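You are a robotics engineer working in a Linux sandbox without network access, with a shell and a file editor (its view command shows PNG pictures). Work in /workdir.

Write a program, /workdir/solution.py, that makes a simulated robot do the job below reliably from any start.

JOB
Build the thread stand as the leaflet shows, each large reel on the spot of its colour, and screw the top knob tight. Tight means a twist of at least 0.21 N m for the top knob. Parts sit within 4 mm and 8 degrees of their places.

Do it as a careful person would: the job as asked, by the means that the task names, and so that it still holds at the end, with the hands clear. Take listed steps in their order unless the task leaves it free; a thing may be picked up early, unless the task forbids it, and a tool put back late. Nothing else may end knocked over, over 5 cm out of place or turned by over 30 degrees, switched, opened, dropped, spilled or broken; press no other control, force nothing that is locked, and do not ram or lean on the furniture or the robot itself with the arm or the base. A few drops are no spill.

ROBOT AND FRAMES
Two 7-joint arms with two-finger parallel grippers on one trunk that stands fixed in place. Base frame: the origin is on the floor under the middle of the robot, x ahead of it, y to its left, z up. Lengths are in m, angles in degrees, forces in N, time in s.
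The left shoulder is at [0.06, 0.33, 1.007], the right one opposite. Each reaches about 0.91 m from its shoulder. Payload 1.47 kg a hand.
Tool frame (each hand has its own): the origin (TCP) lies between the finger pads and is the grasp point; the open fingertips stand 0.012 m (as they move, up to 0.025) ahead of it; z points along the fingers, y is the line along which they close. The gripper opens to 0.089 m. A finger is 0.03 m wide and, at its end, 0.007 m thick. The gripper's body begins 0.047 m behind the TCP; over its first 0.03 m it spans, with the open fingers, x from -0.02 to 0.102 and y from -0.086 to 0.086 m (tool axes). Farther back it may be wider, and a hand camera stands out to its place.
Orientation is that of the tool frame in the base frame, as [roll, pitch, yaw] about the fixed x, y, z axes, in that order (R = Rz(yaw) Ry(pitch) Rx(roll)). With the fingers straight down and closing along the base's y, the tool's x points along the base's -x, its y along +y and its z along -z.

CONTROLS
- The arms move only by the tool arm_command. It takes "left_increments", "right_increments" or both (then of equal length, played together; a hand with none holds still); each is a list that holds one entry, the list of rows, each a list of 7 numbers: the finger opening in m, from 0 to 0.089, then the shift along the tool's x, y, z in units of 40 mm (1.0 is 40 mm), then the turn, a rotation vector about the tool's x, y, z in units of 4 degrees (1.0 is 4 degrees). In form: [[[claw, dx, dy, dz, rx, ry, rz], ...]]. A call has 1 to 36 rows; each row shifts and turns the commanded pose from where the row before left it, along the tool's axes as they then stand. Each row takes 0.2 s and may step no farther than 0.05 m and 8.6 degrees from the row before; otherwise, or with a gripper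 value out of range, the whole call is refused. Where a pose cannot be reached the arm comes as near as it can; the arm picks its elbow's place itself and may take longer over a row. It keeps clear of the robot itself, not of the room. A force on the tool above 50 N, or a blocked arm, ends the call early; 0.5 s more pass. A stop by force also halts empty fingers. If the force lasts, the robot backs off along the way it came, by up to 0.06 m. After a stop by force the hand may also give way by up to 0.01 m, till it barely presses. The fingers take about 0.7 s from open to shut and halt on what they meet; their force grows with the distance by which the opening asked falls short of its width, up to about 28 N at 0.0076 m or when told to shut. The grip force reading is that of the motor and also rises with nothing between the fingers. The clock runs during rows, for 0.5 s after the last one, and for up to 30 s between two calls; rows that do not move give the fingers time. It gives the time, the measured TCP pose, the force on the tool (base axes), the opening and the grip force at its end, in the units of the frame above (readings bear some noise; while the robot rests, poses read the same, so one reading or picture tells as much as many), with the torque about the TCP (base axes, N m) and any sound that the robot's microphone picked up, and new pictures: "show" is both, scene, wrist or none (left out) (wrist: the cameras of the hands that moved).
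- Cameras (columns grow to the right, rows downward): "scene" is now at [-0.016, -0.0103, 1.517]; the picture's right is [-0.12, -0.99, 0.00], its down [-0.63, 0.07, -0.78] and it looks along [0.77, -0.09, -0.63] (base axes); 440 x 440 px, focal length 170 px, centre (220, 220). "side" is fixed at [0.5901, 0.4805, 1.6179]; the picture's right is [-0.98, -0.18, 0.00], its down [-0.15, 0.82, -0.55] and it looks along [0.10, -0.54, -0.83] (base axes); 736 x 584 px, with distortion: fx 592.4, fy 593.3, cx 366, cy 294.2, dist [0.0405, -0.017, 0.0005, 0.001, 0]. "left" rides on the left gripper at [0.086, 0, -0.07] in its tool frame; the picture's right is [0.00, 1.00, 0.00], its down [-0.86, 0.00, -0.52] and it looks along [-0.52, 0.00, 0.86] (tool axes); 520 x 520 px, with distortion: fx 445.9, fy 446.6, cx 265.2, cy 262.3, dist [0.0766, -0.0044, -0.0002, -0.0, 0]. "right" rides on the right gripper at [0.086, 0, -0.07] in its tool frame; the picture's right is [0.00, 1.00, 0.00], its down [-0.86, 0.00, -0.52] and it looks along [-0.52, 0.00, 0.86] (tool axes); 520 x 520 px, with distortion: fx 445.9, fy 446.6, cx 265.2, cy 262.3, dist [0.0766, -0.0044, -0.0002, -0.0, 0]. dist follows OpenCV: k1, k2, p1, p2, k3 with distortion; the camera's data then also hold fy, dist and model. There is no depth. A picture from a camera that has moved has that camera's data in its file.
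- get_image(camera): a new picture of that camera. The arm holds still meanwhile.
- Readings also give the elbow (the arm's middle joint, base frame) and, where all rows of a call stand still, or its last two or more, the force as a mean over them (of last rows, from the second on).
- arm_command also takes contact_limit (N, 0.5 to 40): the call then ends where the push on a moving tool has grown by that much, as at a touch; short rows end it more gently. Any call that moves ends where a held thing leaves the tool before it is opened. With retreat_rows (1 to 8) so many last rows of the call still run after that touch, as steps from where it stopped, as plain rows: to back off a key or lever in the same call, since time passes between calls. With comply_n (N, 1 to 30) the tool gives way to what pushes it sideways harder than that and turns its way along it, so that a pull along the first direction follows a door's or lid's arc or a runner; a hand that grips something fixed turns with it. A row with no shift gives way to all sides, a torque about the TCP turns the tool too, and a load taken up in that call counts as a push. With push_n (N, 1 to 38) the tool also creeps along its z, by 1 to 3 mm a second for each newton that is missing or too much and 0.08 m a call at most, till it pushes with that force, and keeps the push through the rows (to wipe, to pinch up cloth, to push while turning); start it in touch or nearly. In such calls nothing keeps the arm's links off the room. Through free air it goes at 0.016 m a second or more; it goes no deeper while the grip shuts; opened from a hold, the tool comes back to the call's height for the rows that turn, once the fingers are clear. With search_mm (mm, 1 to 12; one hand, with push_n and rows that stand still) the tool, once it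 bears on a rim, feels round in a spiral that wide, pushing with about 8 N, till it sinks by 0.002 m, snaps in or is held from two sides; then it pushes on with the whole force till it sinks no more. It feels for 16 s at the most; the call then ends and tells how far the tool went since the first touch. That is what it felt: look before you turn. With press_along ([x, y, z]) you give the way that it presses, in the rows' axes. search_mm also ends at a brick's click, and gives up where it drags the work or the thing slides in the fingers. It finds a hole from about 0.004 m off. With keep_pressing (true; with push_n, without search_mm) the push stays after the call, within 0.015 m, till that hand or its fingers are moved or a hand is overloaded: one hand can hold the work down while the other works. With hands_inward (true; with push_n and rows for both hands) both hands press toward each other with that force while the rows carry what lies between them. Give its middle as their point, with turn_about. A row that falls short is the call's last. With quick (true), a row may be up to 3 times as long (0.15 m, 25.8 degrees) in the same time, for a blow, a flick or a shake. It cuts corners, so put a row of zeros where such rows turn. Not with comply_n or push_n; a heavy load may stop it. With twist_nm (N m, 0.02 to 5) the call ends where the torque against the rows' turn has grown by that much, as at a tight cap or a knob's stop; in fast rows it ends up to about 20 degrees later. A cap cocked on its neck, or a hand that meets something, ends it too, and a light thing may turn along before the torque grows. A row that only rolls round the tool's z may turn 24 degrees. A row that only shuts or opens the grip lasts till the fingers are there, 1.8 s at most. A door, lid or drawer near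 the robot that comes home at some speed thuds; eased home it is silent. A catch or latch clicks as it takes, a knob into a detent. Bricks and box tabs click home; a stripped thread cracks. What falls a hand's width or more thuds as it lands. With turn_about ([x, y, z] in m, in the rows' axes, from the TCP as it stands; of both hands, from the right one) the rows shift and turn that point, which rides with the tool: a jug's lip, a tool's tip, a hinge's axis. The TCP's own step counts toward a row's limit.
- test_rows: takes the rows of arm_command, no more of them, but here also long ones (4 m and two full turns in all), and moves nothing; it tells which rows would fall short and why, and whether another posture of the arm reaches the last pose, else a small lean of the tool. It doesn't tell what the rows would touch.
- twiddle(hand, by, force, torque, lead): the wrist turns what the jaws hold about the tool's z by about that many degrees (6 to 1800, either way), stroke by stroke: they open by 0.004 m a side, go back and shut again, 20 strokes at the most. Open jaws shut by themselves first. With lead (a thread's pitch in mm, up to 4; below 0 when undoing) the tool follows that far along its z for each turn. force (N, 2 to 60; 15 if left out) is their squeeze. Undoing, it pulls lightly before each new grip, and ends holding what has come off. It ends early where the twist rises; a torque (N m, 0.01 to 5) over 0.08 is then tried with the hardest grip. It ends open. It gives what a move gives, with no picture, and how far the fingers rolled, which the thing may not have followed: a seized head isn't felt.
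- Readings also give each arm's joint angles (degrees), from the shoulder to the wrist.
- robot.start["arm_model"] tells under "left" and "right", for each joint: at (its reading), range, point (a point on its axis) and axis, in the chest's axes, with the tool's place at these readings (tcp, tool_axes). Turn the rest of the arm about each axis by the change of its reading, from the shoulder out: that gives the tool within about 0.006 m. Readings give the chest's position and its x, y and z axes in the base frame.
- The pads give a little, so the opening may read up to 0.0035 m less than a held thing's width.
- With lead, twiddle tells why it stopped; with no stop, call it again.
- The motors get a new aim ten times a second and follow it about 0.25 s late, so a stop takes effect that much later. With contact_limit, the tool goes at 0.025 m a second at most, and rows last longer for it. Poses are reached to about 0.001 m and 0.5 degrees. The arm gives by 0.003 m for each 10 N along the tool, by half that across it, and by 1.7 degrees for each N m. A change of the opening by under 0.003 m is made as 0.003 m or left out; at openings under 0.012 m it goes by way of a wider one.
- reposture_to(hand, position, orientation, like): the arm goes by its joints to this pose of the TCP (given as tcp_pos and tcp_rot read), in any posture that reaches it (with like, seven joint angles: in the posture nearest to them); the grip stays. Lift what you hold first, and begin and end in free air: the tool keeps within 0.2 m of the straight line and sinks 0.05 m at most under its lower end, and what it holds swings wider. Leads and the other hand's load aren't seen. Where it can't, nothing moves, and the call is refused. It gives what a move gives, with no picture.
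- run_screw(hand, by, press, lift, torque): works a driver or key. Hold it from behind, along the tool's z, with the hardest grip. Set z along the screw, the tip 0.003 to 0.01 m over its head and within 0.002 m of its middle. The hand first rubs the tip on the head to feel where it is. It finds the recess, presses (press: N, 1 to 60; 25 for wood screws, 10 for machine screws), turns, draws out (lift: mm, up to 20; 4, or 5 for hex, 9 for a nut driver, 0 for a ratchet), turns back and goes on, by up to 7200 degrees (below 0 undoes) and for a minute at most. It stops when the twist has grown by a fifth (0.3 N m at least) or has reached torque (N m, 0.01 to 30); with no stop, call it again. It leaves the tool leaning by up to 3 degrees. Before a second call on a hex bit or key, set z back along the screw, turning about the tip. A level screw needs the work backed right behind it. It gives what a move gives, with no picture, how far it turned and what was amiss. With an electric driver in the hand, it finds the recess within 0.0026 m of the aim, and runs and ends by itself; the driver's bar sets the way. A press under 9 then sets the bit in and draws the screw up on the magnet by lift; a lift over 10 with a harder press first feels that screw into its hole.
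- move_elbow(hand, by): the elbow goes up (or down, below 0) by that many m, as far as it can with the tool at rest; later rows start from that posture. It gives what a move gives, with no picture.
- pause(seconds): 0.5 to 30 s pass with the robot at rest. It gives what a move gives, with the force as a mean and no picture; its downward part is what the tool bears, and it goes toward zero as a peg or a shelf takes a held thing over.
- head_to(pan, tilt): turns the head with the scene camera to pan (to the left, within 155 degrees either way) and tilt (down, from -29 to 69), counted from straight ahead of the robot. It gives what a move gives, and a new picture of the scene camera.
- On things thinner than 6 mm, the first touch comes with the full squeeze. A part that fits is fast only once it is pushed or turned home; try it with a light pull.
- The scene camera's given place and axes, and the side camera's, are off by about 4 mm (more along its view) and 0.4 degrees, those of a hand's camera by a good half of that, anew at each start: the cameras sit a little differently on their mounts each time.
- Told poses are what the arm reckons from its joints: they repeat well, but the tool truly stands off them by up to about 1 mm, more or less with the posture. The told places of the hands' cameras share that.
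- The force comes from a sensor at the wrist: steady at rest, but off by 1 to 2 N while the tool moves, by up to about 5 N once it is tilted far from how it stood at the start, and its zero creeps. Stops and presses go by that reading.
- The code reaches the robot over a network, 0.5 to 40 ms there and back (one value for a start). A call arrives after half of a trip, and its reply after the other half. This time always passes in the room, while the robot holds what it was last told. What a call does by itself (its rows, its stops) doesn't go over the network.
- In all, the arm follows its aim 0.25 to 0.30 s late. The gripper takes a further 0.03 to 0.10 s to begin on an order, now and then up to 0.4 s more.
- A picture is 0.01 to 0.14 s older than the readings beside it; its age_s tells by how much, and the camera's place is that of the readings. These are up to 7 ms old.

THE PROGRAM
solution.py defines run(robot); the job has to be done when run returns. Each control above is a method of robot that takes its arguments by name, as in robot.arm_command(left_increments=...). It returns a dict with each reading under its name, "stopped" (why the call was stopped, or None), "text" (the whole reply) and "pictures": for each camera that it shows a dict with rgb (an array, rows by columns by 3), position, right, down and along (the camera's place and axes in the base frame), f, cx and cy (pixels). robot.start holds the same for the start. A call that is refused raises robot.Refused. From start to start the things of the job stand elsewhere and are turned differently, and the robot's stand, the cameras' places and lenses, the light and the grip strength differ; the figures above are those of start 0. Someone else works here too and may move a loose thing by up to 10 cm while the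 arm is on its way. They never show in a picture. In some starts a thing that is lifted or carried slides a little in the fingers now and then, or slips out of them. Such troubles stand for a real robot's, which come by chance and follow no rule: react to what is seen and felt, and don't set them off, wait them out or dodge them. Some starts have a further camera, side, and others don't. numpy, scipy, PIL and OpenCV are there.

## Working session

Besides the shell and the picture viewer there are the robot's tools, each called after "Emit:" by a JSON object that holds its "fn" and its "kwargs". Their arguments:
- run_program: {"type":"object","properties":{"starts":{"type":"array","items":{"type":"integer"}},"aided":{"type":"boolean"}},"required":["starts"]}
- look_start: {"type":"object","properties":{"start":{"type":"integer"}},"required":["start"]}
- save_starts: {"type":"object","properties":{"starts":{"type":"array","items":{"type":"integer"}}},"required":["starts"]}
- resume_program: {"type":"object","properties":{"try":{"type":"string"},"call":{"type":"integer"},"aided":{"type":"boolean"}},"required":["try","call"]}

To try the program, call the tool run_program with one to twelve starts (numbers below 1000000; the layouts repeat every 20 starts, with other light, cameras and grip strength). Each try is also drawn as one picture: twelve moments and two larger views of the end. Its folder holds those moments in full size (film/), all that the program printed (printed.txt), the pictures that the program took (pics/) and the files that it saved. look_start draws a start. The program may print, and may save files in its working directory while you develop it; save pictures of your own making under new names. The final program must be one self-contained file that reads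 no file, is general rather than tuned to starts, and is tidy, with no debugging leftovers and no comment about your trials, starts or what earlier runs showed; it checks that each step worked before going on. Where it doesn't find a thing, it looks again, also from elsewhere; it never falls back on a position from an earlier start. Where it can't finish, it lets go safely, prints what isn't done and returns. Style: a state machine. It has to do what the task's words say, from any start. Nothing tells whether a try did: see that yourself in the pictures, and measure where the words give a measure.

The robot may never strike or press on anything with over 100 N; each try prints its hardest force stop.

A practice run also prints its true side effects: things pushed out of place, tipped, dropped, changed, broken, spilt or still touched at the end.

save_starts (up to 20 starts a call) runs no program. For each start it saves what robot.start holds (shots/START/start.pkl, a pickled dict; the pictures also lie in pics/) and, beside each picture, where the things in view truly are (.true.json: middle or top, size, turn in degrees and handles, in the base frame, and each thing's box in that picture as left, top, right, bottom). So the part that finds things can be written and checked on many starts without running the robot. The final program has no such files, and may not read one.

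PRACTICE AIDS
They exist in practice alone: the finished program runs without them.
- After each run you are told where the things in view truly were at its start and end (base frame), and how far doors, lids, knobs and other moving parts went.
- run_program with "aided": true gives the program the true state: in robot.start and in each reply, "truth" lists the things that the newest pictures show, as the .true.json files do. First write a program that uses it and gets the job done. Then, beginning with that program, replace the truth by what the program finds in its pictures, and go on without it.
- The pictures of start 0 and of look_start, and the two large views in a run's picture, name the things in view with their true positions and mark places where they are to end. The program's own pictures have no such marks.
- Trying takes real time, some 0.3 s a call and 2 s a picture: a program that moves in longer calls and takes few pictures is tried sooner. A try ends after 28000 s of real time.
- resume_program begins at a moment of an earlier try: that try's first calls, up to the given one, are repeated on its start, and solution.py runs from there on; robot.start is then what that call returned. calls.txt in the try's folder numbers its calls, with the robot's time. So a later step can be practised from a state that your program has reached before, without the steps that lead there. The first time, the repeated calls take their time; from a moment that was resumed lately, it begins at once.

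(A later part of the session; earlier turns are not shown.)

```bash
cd /workdir; ls; wc -l src/*; cat src/a_shapes.py
```

```text
pics
runs
shots
solution.py
src
start0
work
  320 src/a_shapes.py
  347 src/b_vision.py
  178 src/c_arms.py
  144 src/d_scene.py
  293 src/e_plan.py
  378 src/f_job.py
 1660 total
"""Builds the thread stand of the leaflet with two arms.

The hand cameras find each part by fitting its known shape to the edges in a picture.  A planner picks
the arm, the grasp and a low route for it.  Above its peg or the post, the part in the fingers and its
target are measured in one picture, and the part is lowered by touch.  A state machine takes the
leaflet's steps in their order, checks each, and fetches again what was moved or has slipped.
"""
import itertools
from dataclasses import dataclass, field

import cv2
import numpy as np
from scipy.spatial.transform import Rotation

MM = 1e-3
UP = np.array([0.0, 0.0, 1.0])


# ---------------------------------------------------------------- geometry

def turn(axis, degrees):
    """Rotation matrix about the x, y or z axis."""
    c, s = np.cos(np.radians(degrees)), np.sin(np.radians(degrees))
    return np.array({'x': [[1, 0, 0], [0, c, -s], [0, s, c]],
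                     'y': [[c, 0, s], [0, 1, 0], [-s, 0, c]],
                     'z': [[c, -s, 0], [s, c, 0], [0, 0, 1]]}[axis], float)


def unit(v):
    v = np.asarray(v, float)
    return v / np.maximum(np.linalg.norm(v, axis=-1, keepdims=True), 1e-12)


def length(v):
    return float(np.linalg.norm(v))


def polar(radius, degrees):
    a = np.radians(degrees)
    return np.stack([radius * np.cos(a), radius * np.sin(a)], -1)


def bearing(v):
    return float(np.degrees(np.arctan2(v[1], v[0])))


def wrap(degrees, period=360.0):
    return (degrees + period / 2) % period - period / 2


def angle_between(a, b):
    return float(np.degrees(np.arccos(np.clip(unit(a) @ unit(b), -1, 1))))


def swing(a, b):
    """The least rotation that takes direction a to direction b."""
    return Rotation.from_rotvec(unit(np.cross(a, b)) * angle_between(a, b), degrees=True).as_matrix()


@dataclass
class Pose:
    p: np.ndarray
    R: np.ndarray = field(default_factory=lambda: np.eye(3))

    def __matmul__(self, other):
        return Pose(self.p + self.R @ other.p, self.R @ other.R)

    def inverse(self):
        return Pose(-self.R.T @ self.p, self.R.T)

    def carry(self, points):
        return np.asarray(points, float) @ self.R.T + self.p

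    def shifted(self, by):
        return Pose(self.p + by, self.R)

    @property
    def axis(self):
        return self.R[:, 2]

    @property
    def yaw(self):
        return bearing(self.R[:, 0])


# ---------------------------------------------------------------- the kit

COLOURS = {
    'felt': (95, 103, 122), 'white': (250, 243, 225), 'walnut': (110, 65, 35), 'wood': (220, 165, 110),
    'post': (185, 125, 75), 'birch': (240, 210, 160), 'steel': (235, 235, 235), 'brass': (240, 195, 85),
    'velvet': (160, 40, 42), 'cream': (245, 235, 212), 'finger': (45, 42, 38),
    'red': (225, 78, 72), 'yellow': (238, 208, 75), 'green': (92, 165, 80), 'blue': (92, 118, 200),
    'black': (88, 80, 76),
}
MATERIALS = list(COLOURS)
PALETTE = np.array(list(COLOURS.values()), float)
SPOT_COLOURS = ('red', 'yellow', 'green', 'blue', 'black')

BASE_RADIUS, BASE_TOP, BASE_PEG_TOP = 104 * MM, 24 * MM, 62 * MM
POST_HALF, POST_TOP, STUD_TOP = 6 * MM, 172 * MM, 186 * MM
TIER_TOP, TIER_PEG_TOP = 15 * MM, 46 * MM
SPOTS = {colour: polar(76 * MM, 180 + 72 * i) for i, colour in enumerate(SPOT_COLOURS)}
TIER_PEGS = [polar(47 * MM, 90 * i) for i in range(4)]


def turned(profile, material, at=(0.0, 0.0)):
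    """Solids (x, y, z0, z1, r0, r1, is_box, material) from a profile of (z, radius) in mm."""
    return [(*at, z0 * MM, z1 * MM, r0 * MM, r1 * MM, 0, MATERIALS.index(material))
            for (z0, r0), (z1, r1) in zip(profile, profile[1:])]


def block(z0, z1, half_x, half_y, material, at=(0.0, 0.0)):
    """A box as a solid; its two radii are its half widths."""
    return [(*at, z0, z1, half_x, half_y, 1, MATERIALS.index(material))]


def peg(foot, top, at):
    foot, top = foot / MM, top / MM
    return turned([(foot, 3), (top - 4, 3), (top, 1.6)], 'birch', at)


def label(z, inner, outer, material, at=(0.0, 0.0)):
    return [(*at, z, inner, outer, MATERIALS.index(material))]


class Shape:
    """Convex solids along z, less a through bore, with flat rings of paint on their top faces.

    face is the height of the outline that shows best from above, tell are the materials by whose colour it
    is known, period is the turn after which it looks the same, and the fingers take it by its width grip,
    down to depth under its height.
    """

    def __init__(self, solids, bore=0.0, square_bore=False, paint=(), tell=(), period=0,
                 height=0.0, face=0.0, grip=0.0, depth=0.0):
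        self.solids = np.array(solids, float)
        self.bore, self.square_bore, self.paint, self.period = bore, square_bore, list(paint), period
        self.top = self.solids[:, 3].max()
        self.height = height or self.top
        self.face = face or self.top
        self.radius = (np.hypot(*self.solids[:, :2].T) + self.solids[:, 4:6].max(1)).max()
        self.grip, self.depth = grip or 2 * self.radius, depth
        self.tell = [MATERIALS.index(m) for m in tell]
        self.middle = UP * (self.top + self.solids[:, 2].min()) / 2
        self.bound = np.hypot(self.radius * (1 + 0.42 * self.solids[:, 6].max()), self.top - self.middle[2])
        self.rims, self.pillars = self._rims(), self._pillars()

    def _pillars(self):
        """Upright cylinders (x, y, top, radius) that together hold the shape."""
        x, y, _, top, r0, r1, box, _ = self.solids.T
        pillars = np.unique(np.c_[x, y, top, np.where(box, np.hypot(r0, r1), np.maximum(r0, r1))], axis=0)
        return np.array([p for p in pillars if ((pillars[:, :2] == p[:2]) & (pillars[:, 2:] >= p[2:])).all(1).sum() == 1])

    def _rims(self):
        """Outlines (x, y, z, half width in x and in y, is_box) that do not depend on the point of view."""
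        rims = [(x, y, z, *((r0, r1) if box else (r, r)), box)
                for x, y, z0, z1, r0, r1, box, _ in self.solids for z, r in ((z0, r0), (z1, r1))]
        rims += [(x, y, z, r, r, 0) for x, y, z, inner, outer, _ in self.paint for r in (inner, outer) if r]
        if self.bore:
            rims += [(0, 0, z, self.bore, self.bore, self.square_bore) for z in (0, self.height)]
        return np.unique(np.round(rims, 6), axis=0)

    def outline(self, eye, step):
        """Points and tangents along all edges as seen from eye, the hidden ones included."""
        points, tangents = [], []

        def line(a, b):
            n = max(1, int(length(b - a) / step))
            points.append(a + (b - a) * ((np.arange(n) + 0.5) / n)[:, None])
            tangents.append(np.tile(unit(b - a), (n, 1)))

        corners = np.array([(1, 1), (-1, 1), (-1, -1), (1, -1), (1, 1)])
        for x, y, z, r, across, box in self.rims:
            if box:
                for a, b in zip(corners, corners[1:]):
                    line(np.r_[(x, y) + a * (r, across), z], np.r_[(x, y) + b * (r, across), z])
            else:
                a = np.linspace(0, 360, int(np.clip(2 * np.pi * r / step, 12, 160)), endpoint=False)
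                points.append(np.c_[(x, y) + polar(r, a), np.full(len(a), z)])
                tangents.append(np.c_[polar(1, a + 90), np.zeros(len(a))])
        for x, y, z0, z1, r0, r1, box, _ in self.solids:
            if box:
                for a in corners[:4]:
                    line(np.r_[(x, y) + a * (r0, r1), z0], np.r_[(x, y) + a * (r0, r1), z1])
                continue
            toward = eye[:2] - (x, y)
            graze = (r0 + (r1 - r0) * (eye[2] - z0) / (z1 - z0)) / max(length(toward), 1e-9)
            if abs(graze) < 1:
                for side in (-1, 1):
                    a = bearing(toward) + side * np.degrees(np.arccos(graze))
                    line(np.r_[(x, y) + polar(r0, a), z0], np.r_[(x, y) + polar(r1, a), z1])
        return np.concatenate(points), np.concatenate(tangents)

    @staticmethod
    def _passage(solids, eye, rays):
        """Where the rays enter and leave the side walls of each solid."""
        x, y, z0, z1, r0, r1, box = solids.T[:7, :, None]
        ox, oy, (dx, dy, dz) = eye[0] - x, eye[1] - y, rays.T
        slope = (r1 - r0) / (z1 - z0)
        radius = r0 + slope * (eye[2] - z0)
        a = dx * dx + dy * dy - (slope * dz) ** 2 + 1e-15
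        b = ox * dx + oy * dy - slope * dz * radius
        root = b * b - a * (ox * ox + oy * oy - radius * radius)
        half = np.sqrt(np.maximum(root, 0))
        enter, leave = (-b - half) / a, (-b + half) / a
        enter = np.where((a < 0) & (slope * dz < 0), -np.inf, np.where(root < 0, np.inf, enter))
        leave = np.where((a < 0) & (slope * dz > 0), np.inf, leave)
        if box.any():
            dx, dy = dx + 1e-12, dy + 1e-12
            span_x, span_y = r0 / np.abs(dx), r1 / np.abs(dy)
            enter = np.where(box, np.maximum(-ox / dx - span_x, -oy / dy - span_y), enter)
            leave = np.where(box, np.minimum(-ox / dx + span_x, -oy / dy + span_y), leave)
        return enter, leave

    def cast(self, eye, rays):
        """Depth, material and surface normal of what each ray meets first, and whether that is in the bore."""
        wall, leave = self._passage(self.solids, eye, rays)
        faces = (self.solids[:, 2:4].T[:, :, None] - eye[2]) / (rays[:, 2] + 1e-12)
        enter, leave = np.maximum(wall, faces.min(0)), np.minimum(leave, faces.max(0))
        in_bore = np.zeros(enter.shape, bool)
        if self.bore:
            bore = np.array([[0, 0, 0, 1, self.bore, self.bore, self.square_bore]], float)
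            bore_in, bore_out = self._passage(bore, eye, rays)
            in_bore = (enter > bore_in) & (enter < bore_out)
            enter = np.where(in_bore, bore_out, enter)
        enter = np.where((enter < leave) & (enter > 0), enter, np.inf)
        first = enter.argmin(0), np.arange(len(rays))
        depth, solid, in_bore = enter[first], self.solids[first[0]], in_bore[first]
        hit = eye + rays * np.minimum(depth, 9)[:, None]
        flat = ~in_bore & (depth > wall[first])
        lean = np.where(in_bore | (solid[:, 6] > 0), 0, (solid[:, 4] - solid[:, 5]) / (solid[:, 3] - solid[:, 2]))
        normal = unit(np.c_[unit(hit[:, :2] - solid[:, :2]) * np.where(in_bore, -1, 1)[:, None], lean])
        normal[flat] = -np.sign(rays[flat, 2:]) * UP
        material = solid[:, 7].astype(int)
        for x, y, z, inner, outer, paint in self.paint:
            r = np.hypot(hit[:, 0] - x, hit[:, 1] - y)
            material[flat & (np.abs(hit[:, 2] - z) < 1e-5) & (r > inner) & (r < outer)] = paint
        return depth, material, normal, in_bore


def reel_shape(radius, height, label_hole, depth, material):
    solids = (turned([(0, radius), (3, radius)], 'birch')
              + turned([(3, radius - 1.2), (height - 3, radius - 1.2)], material)
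              + turned([(height - 3, radius), (height, radius)], 'birch'))
    paint = label(height * MM, label_hole * MM, (radius - 2.6) * MM, material)
    return Shape(solids, 4.4 * MM, paint=paint, tell=[material], depth=depth * MM)


SHAPES = {colour: reel_shape(18, 50, 5.6, 25, colour) for colour in SPOT_COLOURS}
SHAPES['small'] = reel_shape(14, 34, 5, 21, 'cream')
SHAPES['column'] = Shape(
    turned([(0, 15), (8, 15), (10, 13.5), (16, 15), (59, 15), (65, 13.5), (67, 15), (75, 15)], 'post'),
    9 * MM, tell=['post'], depth=30 * MM)
SHAPES['tier'] = Shape(
    turned([(0, 65.7), (15, 65.7)], 'wood') + turned([(15, 16.2), (38, 16.2)], 'wood')
    + [s for at in TIER_PEGS for s in peg(TIER_TOP, TIER_PEG_TOP, at)],
    6.3 * MM, square_bore=True, tell=['wood'], period=90, height=38 * MM, face=TIER_TOP, grip=33 * MM, depth=19 * MM)
SHAPES['cushion'] = Shape(
    turned([(0, 26), (10, 27)], 'wood')
    + turned([(10, 25), (17, 26.6), (23, 26.7), (29, 25.8), (35, 19)], 'velvet')
    + turned([(35, 13.6), (36, 13.6)], 'wood'), 9 * MM, tell=['velvet'], face=32.5 * MM, depth=31 * MM)
SHAPES['knob'] = Shape(turned([(0, 11), (3, 13), (18.6, 13.6), (22, 11)], 'brass'),
                       tell=['brass'], face=20 * MM, depth=17 * MM)
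SHAPES['base'] = Shape(
    turned([(0, 104), (21.5, 104), (24, 101.5)], 'walnut')
    + [s for at in SPOTS.values() for s in peg(BASE_TOP, BASE_PEG_TOP, at)]
    + block(BASE_TOP, POST_TOP, POST_HALF, POST_HALF, 'post') + turned([(172, 3), (184, 3), (186, 2)], 'steel'),
    paint=label(BASE_TOP, 0, 100.5 * MM, 'white')
    + [ring for colour, at in SPOTS.items() for ring in label(BASE_TOP, 0, 22 * MM, colour, at)],
    tell=SPOT_COLOURS, period=360, face=BASE_TOP, grip=2 * POST_HALF, depth=75 * MM)
SHAPES['stud'] = Shape(turned([(185.9, 2), (186, 2)], 'steel'))
KIT = [*SPOT_COLOURS, 'column', 'tier', *['small'] * 4, 'cushion', 'knob']


@dataclass(eq=False)
class Thing:
    """A part, where it was last seen, and the seat on the stand that it has taken, if any."""
    kind: str
    pose: Pose
    seat: object = None

    @classmethod
    def resting(cls, kind, xy, level, R):
        """The part with its middle over xy, turned by R, as it rests on a top at this level."""
        shape, upright = SHAPES[kind], min(abs(R[2, 2]), 1)
        z = level + upright * shape.middle[2] + np.sqrt(1 - upright ** 2) * shape.radius
        return cls(kind, Pose(np.r_[xy, z] - R @ shape.middle, R))

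    @property
    def shape(self):
        return SHAPES[self.kind]

    @property
    def middle(self):
        return self.pose.carry(self.shape.middle)

    @property
    def tilt(self):
        return angle_between(self.pose.axis, UP)

    def flipped(self):
        R = self.pose.R @ turn('x', 180)
        return Thing(self.kind, Pose(self.middle - R @ self.shape.middle, R))

    def pillars(self):
        """Upright cylinders (x, y, top, radius) that together hold the part."""
        shape = self.shape
        if self.tilt < 10:
            return np.c_[self.pose.carry(shape.pillars[:, :3]), shape.pillars[:, 3]]
        spine = self.pose.carry(np.outer(np.linspace(0.1, 0.9, 4), UP * shape.top))
        bulge = shape.radius * np.sin(np.radians(self.tilt)) + 0.1 * shape.top * abs(self.pose.axis[2])
        return np.c_[spine + UP * bulge, np.full(len(spine), shape.radius)]

    def overlaps(self, other):
        """Whether the two would have to share the same room."""
        def cores(thing):
            return thing.pose.carry(np.outer(np.linspace(0.2, 0.8, 3), UP * thing.shape.face))
        apart = cores(self)[:, None] - cores(other)
        aside = np.hypot(apart[..., 0], apart[..., 1]) < 0.8 * (self.shape.radius + other.shape.radius)
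        return bool((aside & (np.abs(apart[..., 2]) < 0.13 * (self.shape.face + other.shape.face))).any())
```

```bash
cd /workdir; cat src/b_vision.py
```

```text
# ---------------------------------------------------------------- seeing

FINGER_OUTLINE = MM * np.array([
    [(12.5, 44.2, 10.6), (-11.5, 44.2, 10.6)], [(-13.85, 44.2, 6), (-13.85, 44.2, -13)],
    [(15.6, 51.8, 8), (15.6, 51.8, 2)], [(15.6, 47.5, 10.55), (15.6, 51.5, 10.55)]])


def fingertip(gap):
    """How far the fingertips stand ahead of the TCP at this opening."""
    return 25 * MM - 44 * MM * (1 - np.sqrt(1 - ((gap / 2 - 12 * MM) / (44 * MM)) ** 2))


def finger_shape(gap):
    """Both fingers, a little larger than life, as they hide things from the hand's camera."""
    tip, solids = fingertip(gap), []
    for side in (-1, 1):
        solids += block(tip - 70 * MM, tip + 3 * MM, 18.5 * MM, 10 * MM, 'finger', (0, side * (gap / 2 + 7.5 * MM)))
        solids += block(tip - 70 * MM, tip - 33 * MM, 17 * MM, 14 * MM, 'finger', (0, side * (gap / 2 + 22 * MM)))
    return Shape(solids)


def tint(rgb):
    """Colours in a form that depends little on the light."""
    total = rgb.sum(-1, keepdims=True) + 3
    return np.concatenate([rgb / total, 0.12 * np.log(total)], -1)


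@dataclass
class Edges:
    """The edge points of a shape that a picture should show."""
    points: np.ndarray
    normals: np.ndarray
    change: np.ndarray
    weight: np.ndarray
    bare: np.ndarray


@dataclass
class Fit:
    """A pose, the share of its visible edges that the picture bears out, and how much of it is in view."""
    pose: Pose
    score: float = 0.0
    support: int = 0
    in_view: float = 0.0

    @property
    def evidence(self):
        return self.support * (1 - 0.45 / max(self.score, 0.01))


class View:
    """One picture of a hand's camera, with the pose of that hand."""

    def __init__(self, picture, tool, gap, mount):
        self.tool, self.fingers = tool, finger_shape(gap)
        self.eye = np.array(picture['position'], float) + tool.R @ mount
        u, _, vt = np.linalg.svd(np.array([picture['right'], picture['down'], picture['along']], float))
        self.axes = u @ vt
        self.focal = np.array([picture['f'], picture.get('fy', picture['f'])], float)
        self.centre = np.array([picture['cx'], picture['cy']], float)
        self.k1, self.k2 = picture.get('dist', (0.0, 0.0))[:2]
        self.image = cv2.GaussianBlur(np.asarray(picture['rgb'], np.float32), (0, 0), 0.7)
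        self.size = np.array(self.image.shape[1::-1])
        self.slopes = self.gradients(self.image)

    def project(self, points):
        q = (np.asarray(points, float) - self.eye) @ self.axes.T
        n = q[..., :2] / np.maximum(q[..., 2:], 1e-3)
        r2 = np.minimum((n * n).sum(-1, keepdims=True), 2)
        return n * (1 + self.k1 * r2 + self.k2 * r2 * r2) * self.focal + self.centre

    def rays(self, pixels):
        n = seen = (np.asarray(pixels, float) - self.centre) / self.focal
        for _ in range(4):
            r2 = np.minimum((n * n).sum(-1, keepdims=True), 2)
            n = seen / (1 + self.k1 * r2 + self.k2 * r2 * r2)
        return unit(np.concatenate([n, np.ones_like(n[..., :1])], -1) @ self.axes)

    def on_plane(self, pixels, z):
        rays = self.rays(pixels)
        return self.eye + rays * (z - self.eye[2]) / np.minimum(rays[..., 2:], -0.2)

    def inside(self, pixels, border=3):
        return ((pixels > border) & (pixels < self.size - 1 - border)).all(-1)

    def scale(self, point):
        """Metres to the pixel at this point."""
        return length(point - self.eye) / self.focal[0]

    @staticmethod
    def gradients(image):
        return [cv2.Sobel(image, cv2.CV_32F, dx, 1 - dx, scale=1 / 8) for dx in (1, 0)]

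    @staticmethod
    def sample(image, pixels):
        grid = np.asarray(pixels, np.float32).reshape(len(pixels), -1, 2)
        return cv2.remap(image, grid, None, cv2.INTER_LINEAR).reshape(*pixels.shape[:-1], -1)

    def across(self, pose, points, tangents):
        """The pixels of these points of an outline, and the directions across it in the picture."""
        pixels = self.project(pose.carry(points))
        return pixels, unit(self.project(pose.carry(points + 1e-4 * tangents)) - pixels)[:, ::-1] * (1, -1)

    def render(self, pixels, things):
        """Depth, material and rough colour at these pixels, and the index of the thing there (-1 for none)."""
        rays = self.rays(pixels)
        depth, owner = np.full(len(rays), np.inf), np.full(len(rays), -1)
        material, light = np.zeros(len(rays), int), np.ones(len(rays))
        for i, (shape, pose) in enumerate([(t.shape, t.pose) for t in things] + [(self.fingers, self.tool)]):
            toward = pose.carry(shape.middle) - self.eye
            near = np.flatnonzero(toward @ toward - (rays @ toward) ** 2 < shape.bound ** 2)
            if len(near):
                d, m, normal, in_bore = shape.cast((self.eye - pose.p) @ pose.R, rays[near] @ pose.R)
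                front = d < depth[near]
                at = near[front]
                depth[at], material[at], owner[at] = d[front], m[front], i
                light[at] = (np.clip(0.48 + 0.56 * normal @ pose.R[2], 0.3, 1) * np.where(in_bore, 0.6, 1))[front]
        return depth, material, PALETTE[material] * light[:, None], owner

    def edges(self, thing, others, spacing):
        """The edges of thing that are not hidden, and their share of those that it would show alone."""
        pose, scale = thing.pose, self.scale(thing.middle)
        points, tangents = thing.shape.outline((self.eye - pose.p) @ pose.R, spacing * scale)
        pixels, normals = self.across(pose, points, tangents)
        distance = np.linalg.norm(pose.carry(points) - self.eye, axis=1)

        def shown(which, things):
            probes = np.concatenate([pixels[which] + side * normals[which] for side in (-0.7, 0.7)])
            depth, material, colour, owner = (a.reshape(2, len(which), *a.shape[1:]) for a in self.render(probes, things))
            own = (owner == 0) & (np.abs(depth - distance[which]) < 25 * scale + 2 * MM)
            clear = (depth > distance[which] - 2 * scale - 0.5 * MM).any(0) & (own | (depth > distance[which])).all(0)
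            change = colour[1] - colour[0]
            keep = own.any(0) & clear & (np.linalg.norm(change, axis=1) > 35)
            return which[keep], change[keep], (owner < 0).any(0)[keep]

        alone = shown(np.arange(len(points)), [thing])[0]
        which, change, bare = shown(alone[self.inside(pixels[alone])], [thing, *others])
        weight = np.clip(np.linalg.norm(change, axis=1) / 120, 0.3, 1)
        return Edges(points[which], normals[which], unit(change), weight, bare), len(which) / max(len(alone), 1)

    def strength(self, edges, pixels):
        """How steeply the colour changes across each edge in the way expected, at several pixels for each."""
        right, down = (self.sample(slope, pixels) for slope in self.slopes)
        nx, ny = edges.normals.T[:, :, None, None]
        across, along = right * nx + down * ny, down * nx - right * ny
        signed = (across * edges.change[:, None]).sum(-1)
        signed = np.maximum(signed, 0.5 * np.linalg.norm(across, axis=-1) * edges.bare[:, None])
        return np.maximum(signed - 0.7 * np.linalg.norm(along, axis=-1), 0)

    def slide(self, thing, others, reach, yaw):
        """The pose of thing after the sideways shift within reach, and the turn within yaw, that suit the picture."""
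        edges, _ = self.edges(thing, others, 5)
        if len(edges.points) < 8:
            return thing.pose

        def best(pixels, remoteness):
            strength = self.strength(edges, pixels)
            return (edges.weight @ (strength / (strength + 8)) * (1 - 0.1 * remoteness)).argmax()

        world = thing.pose.carry(edges.points)
        anchor, pixels = np.median(world, axis=0), self.project(world)
        radius = reach / self.scale(anchor) + 1
        steps = np.arange(-np.ceil(radius / 1.5), np.ceil(radius / 1.5) + 1) * 1.5
        shifts = np.stack(np.meshgrid(steps, steps), -1).reshape(-1, 2)
        shifts = shifts[np.linalg.norm(shifts, axis=1) <= radius]
        moves = self.on_plane(self.project(anchor) + shifts, anchor[2]) - anchor
        flow = np.stack([self.project(world + MM * d) - pixels for d in np.eye(3)[:2]], 1) / MM
        pose = thing.pose.shifted(moves[best(pixels[:, None] + moves[:, :2] @ flow, np.linalg.norm(shifts, axis=1) / radius)])
        if thing.shape.period or 45 < thing.tilt < 135:
            shares, middle = np.linspace(-1, 1, 21), pose.carry(thing.shape.middle)
            poses = [Pose(middle, turn('z', share * yaw)) @ pose.shifted(-middle) for share in shares]
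            pose = poses[best(np.stack([self.project(p.carry(edges.points)) for p in poses], 1), np.abs(shares))]
        return pose

    def offsets(self, edges, pose, window):
        """How far, in pixels, the nearest strong edge lies from each point, and its strength."""
        steps = np.arange(-window - 0.5, window + 0.6, 0.5)
        pixels = self.project(pose.carry(edges.points))
        strength = self.strength(edges, pixels[:, None] + steps[:, None] * edges.normals[:, None])
        before, here, after = strength[:, :-2], strength[:, 1:-1], strength[:, 2:]
        peaks = np.where((here >= before) & (here > after), here, 0)
        best = np.arange(len(pixels)), (np.sqrt(peaks) / (1 + (steps[1:-1] / window) ** 2)).argmax(1)
        bend = np.maximum(2 * here[best] - before[best] - after[best], 1e-6)
        return steps[1:-1][best[1]] + np.clip(0.25 * (after[best] - before[best]) / bend, -0.5, 0.5), peaks[best]

    def fit(self, thing, others, reach, leeway, windows=(4, 2.5, 1.5)):
        """Fits thing to the picture; leeway says how far it may be off in height (m), tilt and yaw (degrees)."""
        height, tilt, yaw = leeway
        prior = 1 / np.array([0.02, 0.02, height, *np.radians([tilt, tilt, yaw])]) ** 2
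        trial = Thing(thing.kind, self.slide(thing, others, reach, yaw) if reach else thing.pose)
        moved, pivot = np.zeros(6), UP * thing.shape.height
        for window in windows:
            edges, in_view = self.edges(trial, others, 4)
            if len(edges.points) < 12:
                return Fit(thing.pose)
            offset, strength = self.offsets(edges, trial.pose, window)
            world, centre = trial.pose.carry(edges.points), trial.pose.carry(pivot)
            pixels = self.project(world)
            push = np.stack([((self.project(world + 1e-5 * d) - pixels) * edges.normals).sum(1) for d in np.eye(3)], 1) / 1e-5
            jacobian = np.c_[push, np.cross(world - centre, push)]
            step = np.zeros(6)
            for spread in np.linspace(window / 2, window / 4, 4):
                weight = edges.weight * strength / (strength + 8) / (1 + ((offset - jacobian @ step) / spread) ** 2) ** 2
                step = np.linalg.solve(jacobian.T * weight @ jacobian + np.diag(prior), jacobian.T * weight @ offset - prior * moved)
            moved += step
            R = Rotation.from_rotvec(step[3:]).as_matrix() @ trial.pose.R
            trial.pose = Pose(centre + step[:3] - R @ pivot, R)
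        good = (strength > 3) & (np.abs(offset - jacobian @ step) < 0.9 + 0.15 * MM / self.scale(centre))
        return Fit(trial.pose, float(edges.weight @ good / edges.weight.sum()), int(good.sum()), in_view)

    def discolour(self, thing, others):
        """How far the colours by which thing is known are from those in the picture."""
        steps = np.linspace(-1, 1, 32) * thing.shape.bound / self.scale(thing.middle)
        pixels = self.project(thing.middle) + np.stack(np.meshgrid(steps, steps), -1).reshape(-1, 2)
        pixels = pixels[self.inside(pixels)]
        _, material, colour, owner = self.render(pixels, [thing, *others])
        telling = (owner == 0) & np.isin(material, thing.shape.tell)
        if telling.sum() < 5:
            return 0.1
        seen = self.sample(self.image, pixels[telling])
        return float(np.median(np.linalg.norm(tint(seen) - tint(colour[telling]), axis=1)))

    def is_flipped(self, thing, others):
        """Whether the part is the other way up than thing; a reel tells that by the label on its top."""
        shape, toward = thing.shape, self.eye - thing.middle
        if not shape.paint:
            turned_over, as_is = (self.fit(t, others, 3 * MM, (2 * MM, 2, 5)) for t in (thing.flipped(), thing))
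            return turned_over.evidence > 1.2 * as_is.evidence + 10
        top_shows = toward @ thing.pose.axis > 0
        end = UP * shape.top * top_shows
        if abs(unit(self.eye - thing.pose.carry(end)) @ thing.pose.axis) < 0.25:
            return False
        ring = np.c_[polar(1, np.arange(0, 360, 10)), np.zeros(36)]
        pixels = [self.project(thing.pose.carry(end + r * ring)) for r in (0.6 * shape.radius, shape.radius - 1.4 * MM)]
        inner, rim = (np.median(tint(self.sample(self.image, p))[:, :3], axis=0) for p in pixels)
        return (length(inner - rim) > 0.03) != top_shows

    def mount_error(self):
        """How far the camera sits off its told place, by the wide open fingers; None if they don't show well."""
        points = np.concatenate([np.linspace(a, b, 8) for a, b in FINGER_OUTLINE])
        tangents = np.repeat(unit(FINGER_OUTLINE[:, 1] - FINGER_OUTLINE[:, 0]), 8, axis=0)
        points, tangents = (np.r_[a, a * (1, -1, 1)] for a in (points, tangents))
        pixels, normals = self.across(self.tool, points, tangents)
        on_finger = self.project(self.tool.carry(np.sign(points) * (0, 46 * MM, 0) + (0, 0, 3 * MM)))
        normals *= np.sign(((pixels - on_finger) * normals).sum(1, keepdims=True))
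        edges = Edges(points, normals, unit(np.ones_like(points)), np.ones(len(points)), np.zeros(len(points)))
        best = np.zeros(3)
        for step, count in ((0.6 * MM, 14), (0.2 * MM, 4), (0.05 * MM, 4)):
            errors = best + step * np.array(list(itertools.product(range(-count, count + 1), repeat=3)))
            strength = self.strength(edges, self.project(self.tool.carry(points[:, None] - errors)))
            choice = (strength / (strength + 8)).sum(0).argmax()
            best = errors[choice]
        return best if (strength[:, choice] > 2).mean() > 0.7 else None


class Finder:
    """Looks for parts anywhere in a view."""
    UPRIGHT = [np.eye(3)]
    INVERTED = [turn('x', 180)]
    LYING = [turn('z', yaw) @ turn('y', 90) for yaw in range(0, 180, 15)]

    def __init__(self, view):
        self.view, self.maps = view, {}

    def edge_map(self, z):
        """The picture's edges as laid on the plane at z: the cells' places and size, and the edges' doubled angles."""
        if z not in self.maps:
            view = self.view
            centre = view.on_plane(view.centre, z)
            cell = max(view.scale(centre), 0.6 * MM)
            corners = view.on_plane(np.array([(0, 0), (0, 1), (1, 0), (1, 1)]) * view.size, z)
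            low, high = np.maximum(corners.min(0), centre - 330 * cell), np.minimum(corners.max(0), centre + 330 * cell)
            places = np.stack(np.meshgrid(np.arange(low[0], high[0], cell), np.arange(low[1], high[1], cell)), -1)
            pixels = view.project(np.dstack([places, np.full(places.shape[:2], z)]))
            gx, gy = view.gradients(view.sample(view.image, pixels))
            power = (gx * gx + gy * gy).sum(-1)
            weight = view.inside(pixels) / (power + 30)
            doubled = [cv2.GaussianBlur(a.sum(-1) * weight, (0, 0), 1) for a in (gy * gy - gx * gx, -2 * gx * gy)]
            self.maps[z] = places, cell, doubled
        return self.maps[z]

    def likely(self, kind, level, R):
        """How well the outline of the part, resting at this level, matches at each place."""
        thing = Thing.resting(kind, (0, 0), level, R)
        shape, pose = thing.shape, thing.pose
        lying = abs(R[2, 2]) < 0.5
        z = thing.middle[2] if lying else level + (shape.face if R[2, 2] > 0 else shape.top)
        places, cell, doubled = self.edge_map(round(z, 3))
        points, tangents = shape.outline(10 * R[2], cell)
        points, tangents = pose.carry(points), tangents @ R.T
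        near = np.abs(points[:, 2] - z) < (0.8 * shape.radius if lying else 4 * MM)
        cells = np.round(points[near, :2] / cell).astype(int)
        half, (tx, ty) = np.abs(cells).max(), tangents[near, :2].T
        match = 0
        for image, values in zip(doubled, (tx * tx - ty * ty, 2 * tx * ty)):
            kernel = np.zeros((2 * half + 1, 2 * half + 1))
            np.add.at(kernel, (cells[:, 1] + half, cells[:, 0] + half), values / len(values))
            match = match + cv2.filter2D(image, -1, kernel, borderType=cv2.BORDER_CONSTANT)
        peaks = (match == cv2.dilate(match, np.ones((9, 9)))) & (match > 0.12)
        return [(m, xy, level, R) for m, xy in zip(match[peaks], places[peaks])]

    def guesses(self, kind, levels, postures, known, allowed, count):
        """The most likely poses of the part in room that is not yet taken."""
        peaks = [peak for level in levels for R in postures for peak in self.likely(kind, level, R)]
        found = []
        for _, xy, level, R in sorted(peaks, key=lambda peak: -peak[0])[:400]:
            thing = Thing.resting(kind, xy, level, R)
            repeated = any(length(thing.middle - other.middle) < 10 * MM for other in found)
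            if allowed(xy) and not repeated and not any(thing.overlaps(other) for other in known):
                found.append(thing)
                if len(found) == count:
                    break
        return found

    def prove(self, guess, known, leeway):
        """The guess fitted to the picture, with its evidence; None if the picture doesn't bear it out."""
        view, kinds = self.view, SPOT_COLOURS if guess.kind in SPOT_COLOURS else [guess.kind]
        guess = min((Thing(kind, guess.pose) for kind in kinds), key=lambda thing: view.discolour(thing, known))
        for reach in (10 * MM, 4 * MM):
            guess.pose = view.fit(guess, known, reach, leeway, (3,)).pose
        trials = [guess, guess.flipped()] if 45 < guess.tilt < 135 else [guess]
        if guess.shape.period:
            def merit(thing):
                return view.fit(thing, known, 0, leeway, (4,)).score - view.discolour(thing, known)
            turns = [turn('z', yaw) @ guess.pose.R for yaw in range(0, guess.shape.period, 6)]
            trials = [max((Thing(guess.kind, Pose(guess.pose.p, R)) for R in turns), key=merit)]
        fit = max((view.fit(thing, known, 0, leeway) for thing in trials), key=lambda fit: fit.evidence)
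        thing = Thing(guess.kind, fit.pose)
        if fit.score > 0.6 and fit.in_view > 0.45 and view.discolour(thing, known) < 0.17:
            return fit.evidence, thing
        return None

    def find(self, wanted, levels, postures, known, leeway, allowed=lambda xy: True):
        """Those of the wanted kinds of parts that rest in one of these postures on one of these levels."""
        wanted, proofs, found = list(wanted), [], []
        alike = [SPOT_COLOURS[0] if kind in SPOT_COLOURS else kind for kind in wanted]
        for kind in dict.fromkeys(alike):
            count = alike.count(kind) + (2 if SHAPES[kind].period else 6)
            proofs += [self.prove(guess, known, leeway)
                       for guess in self.guesses(kind, levels, postures, known, allowed, count)]
        for _, thing in sorted(filter(None, proofs), key=lambda proof: -proof[0]):
            if thing.kind in wanted and not any(thing.overlaps(other) for other in [*known, *found]):
                wanted.remove(thing.kind)
                found.append(thing)
        return found
```

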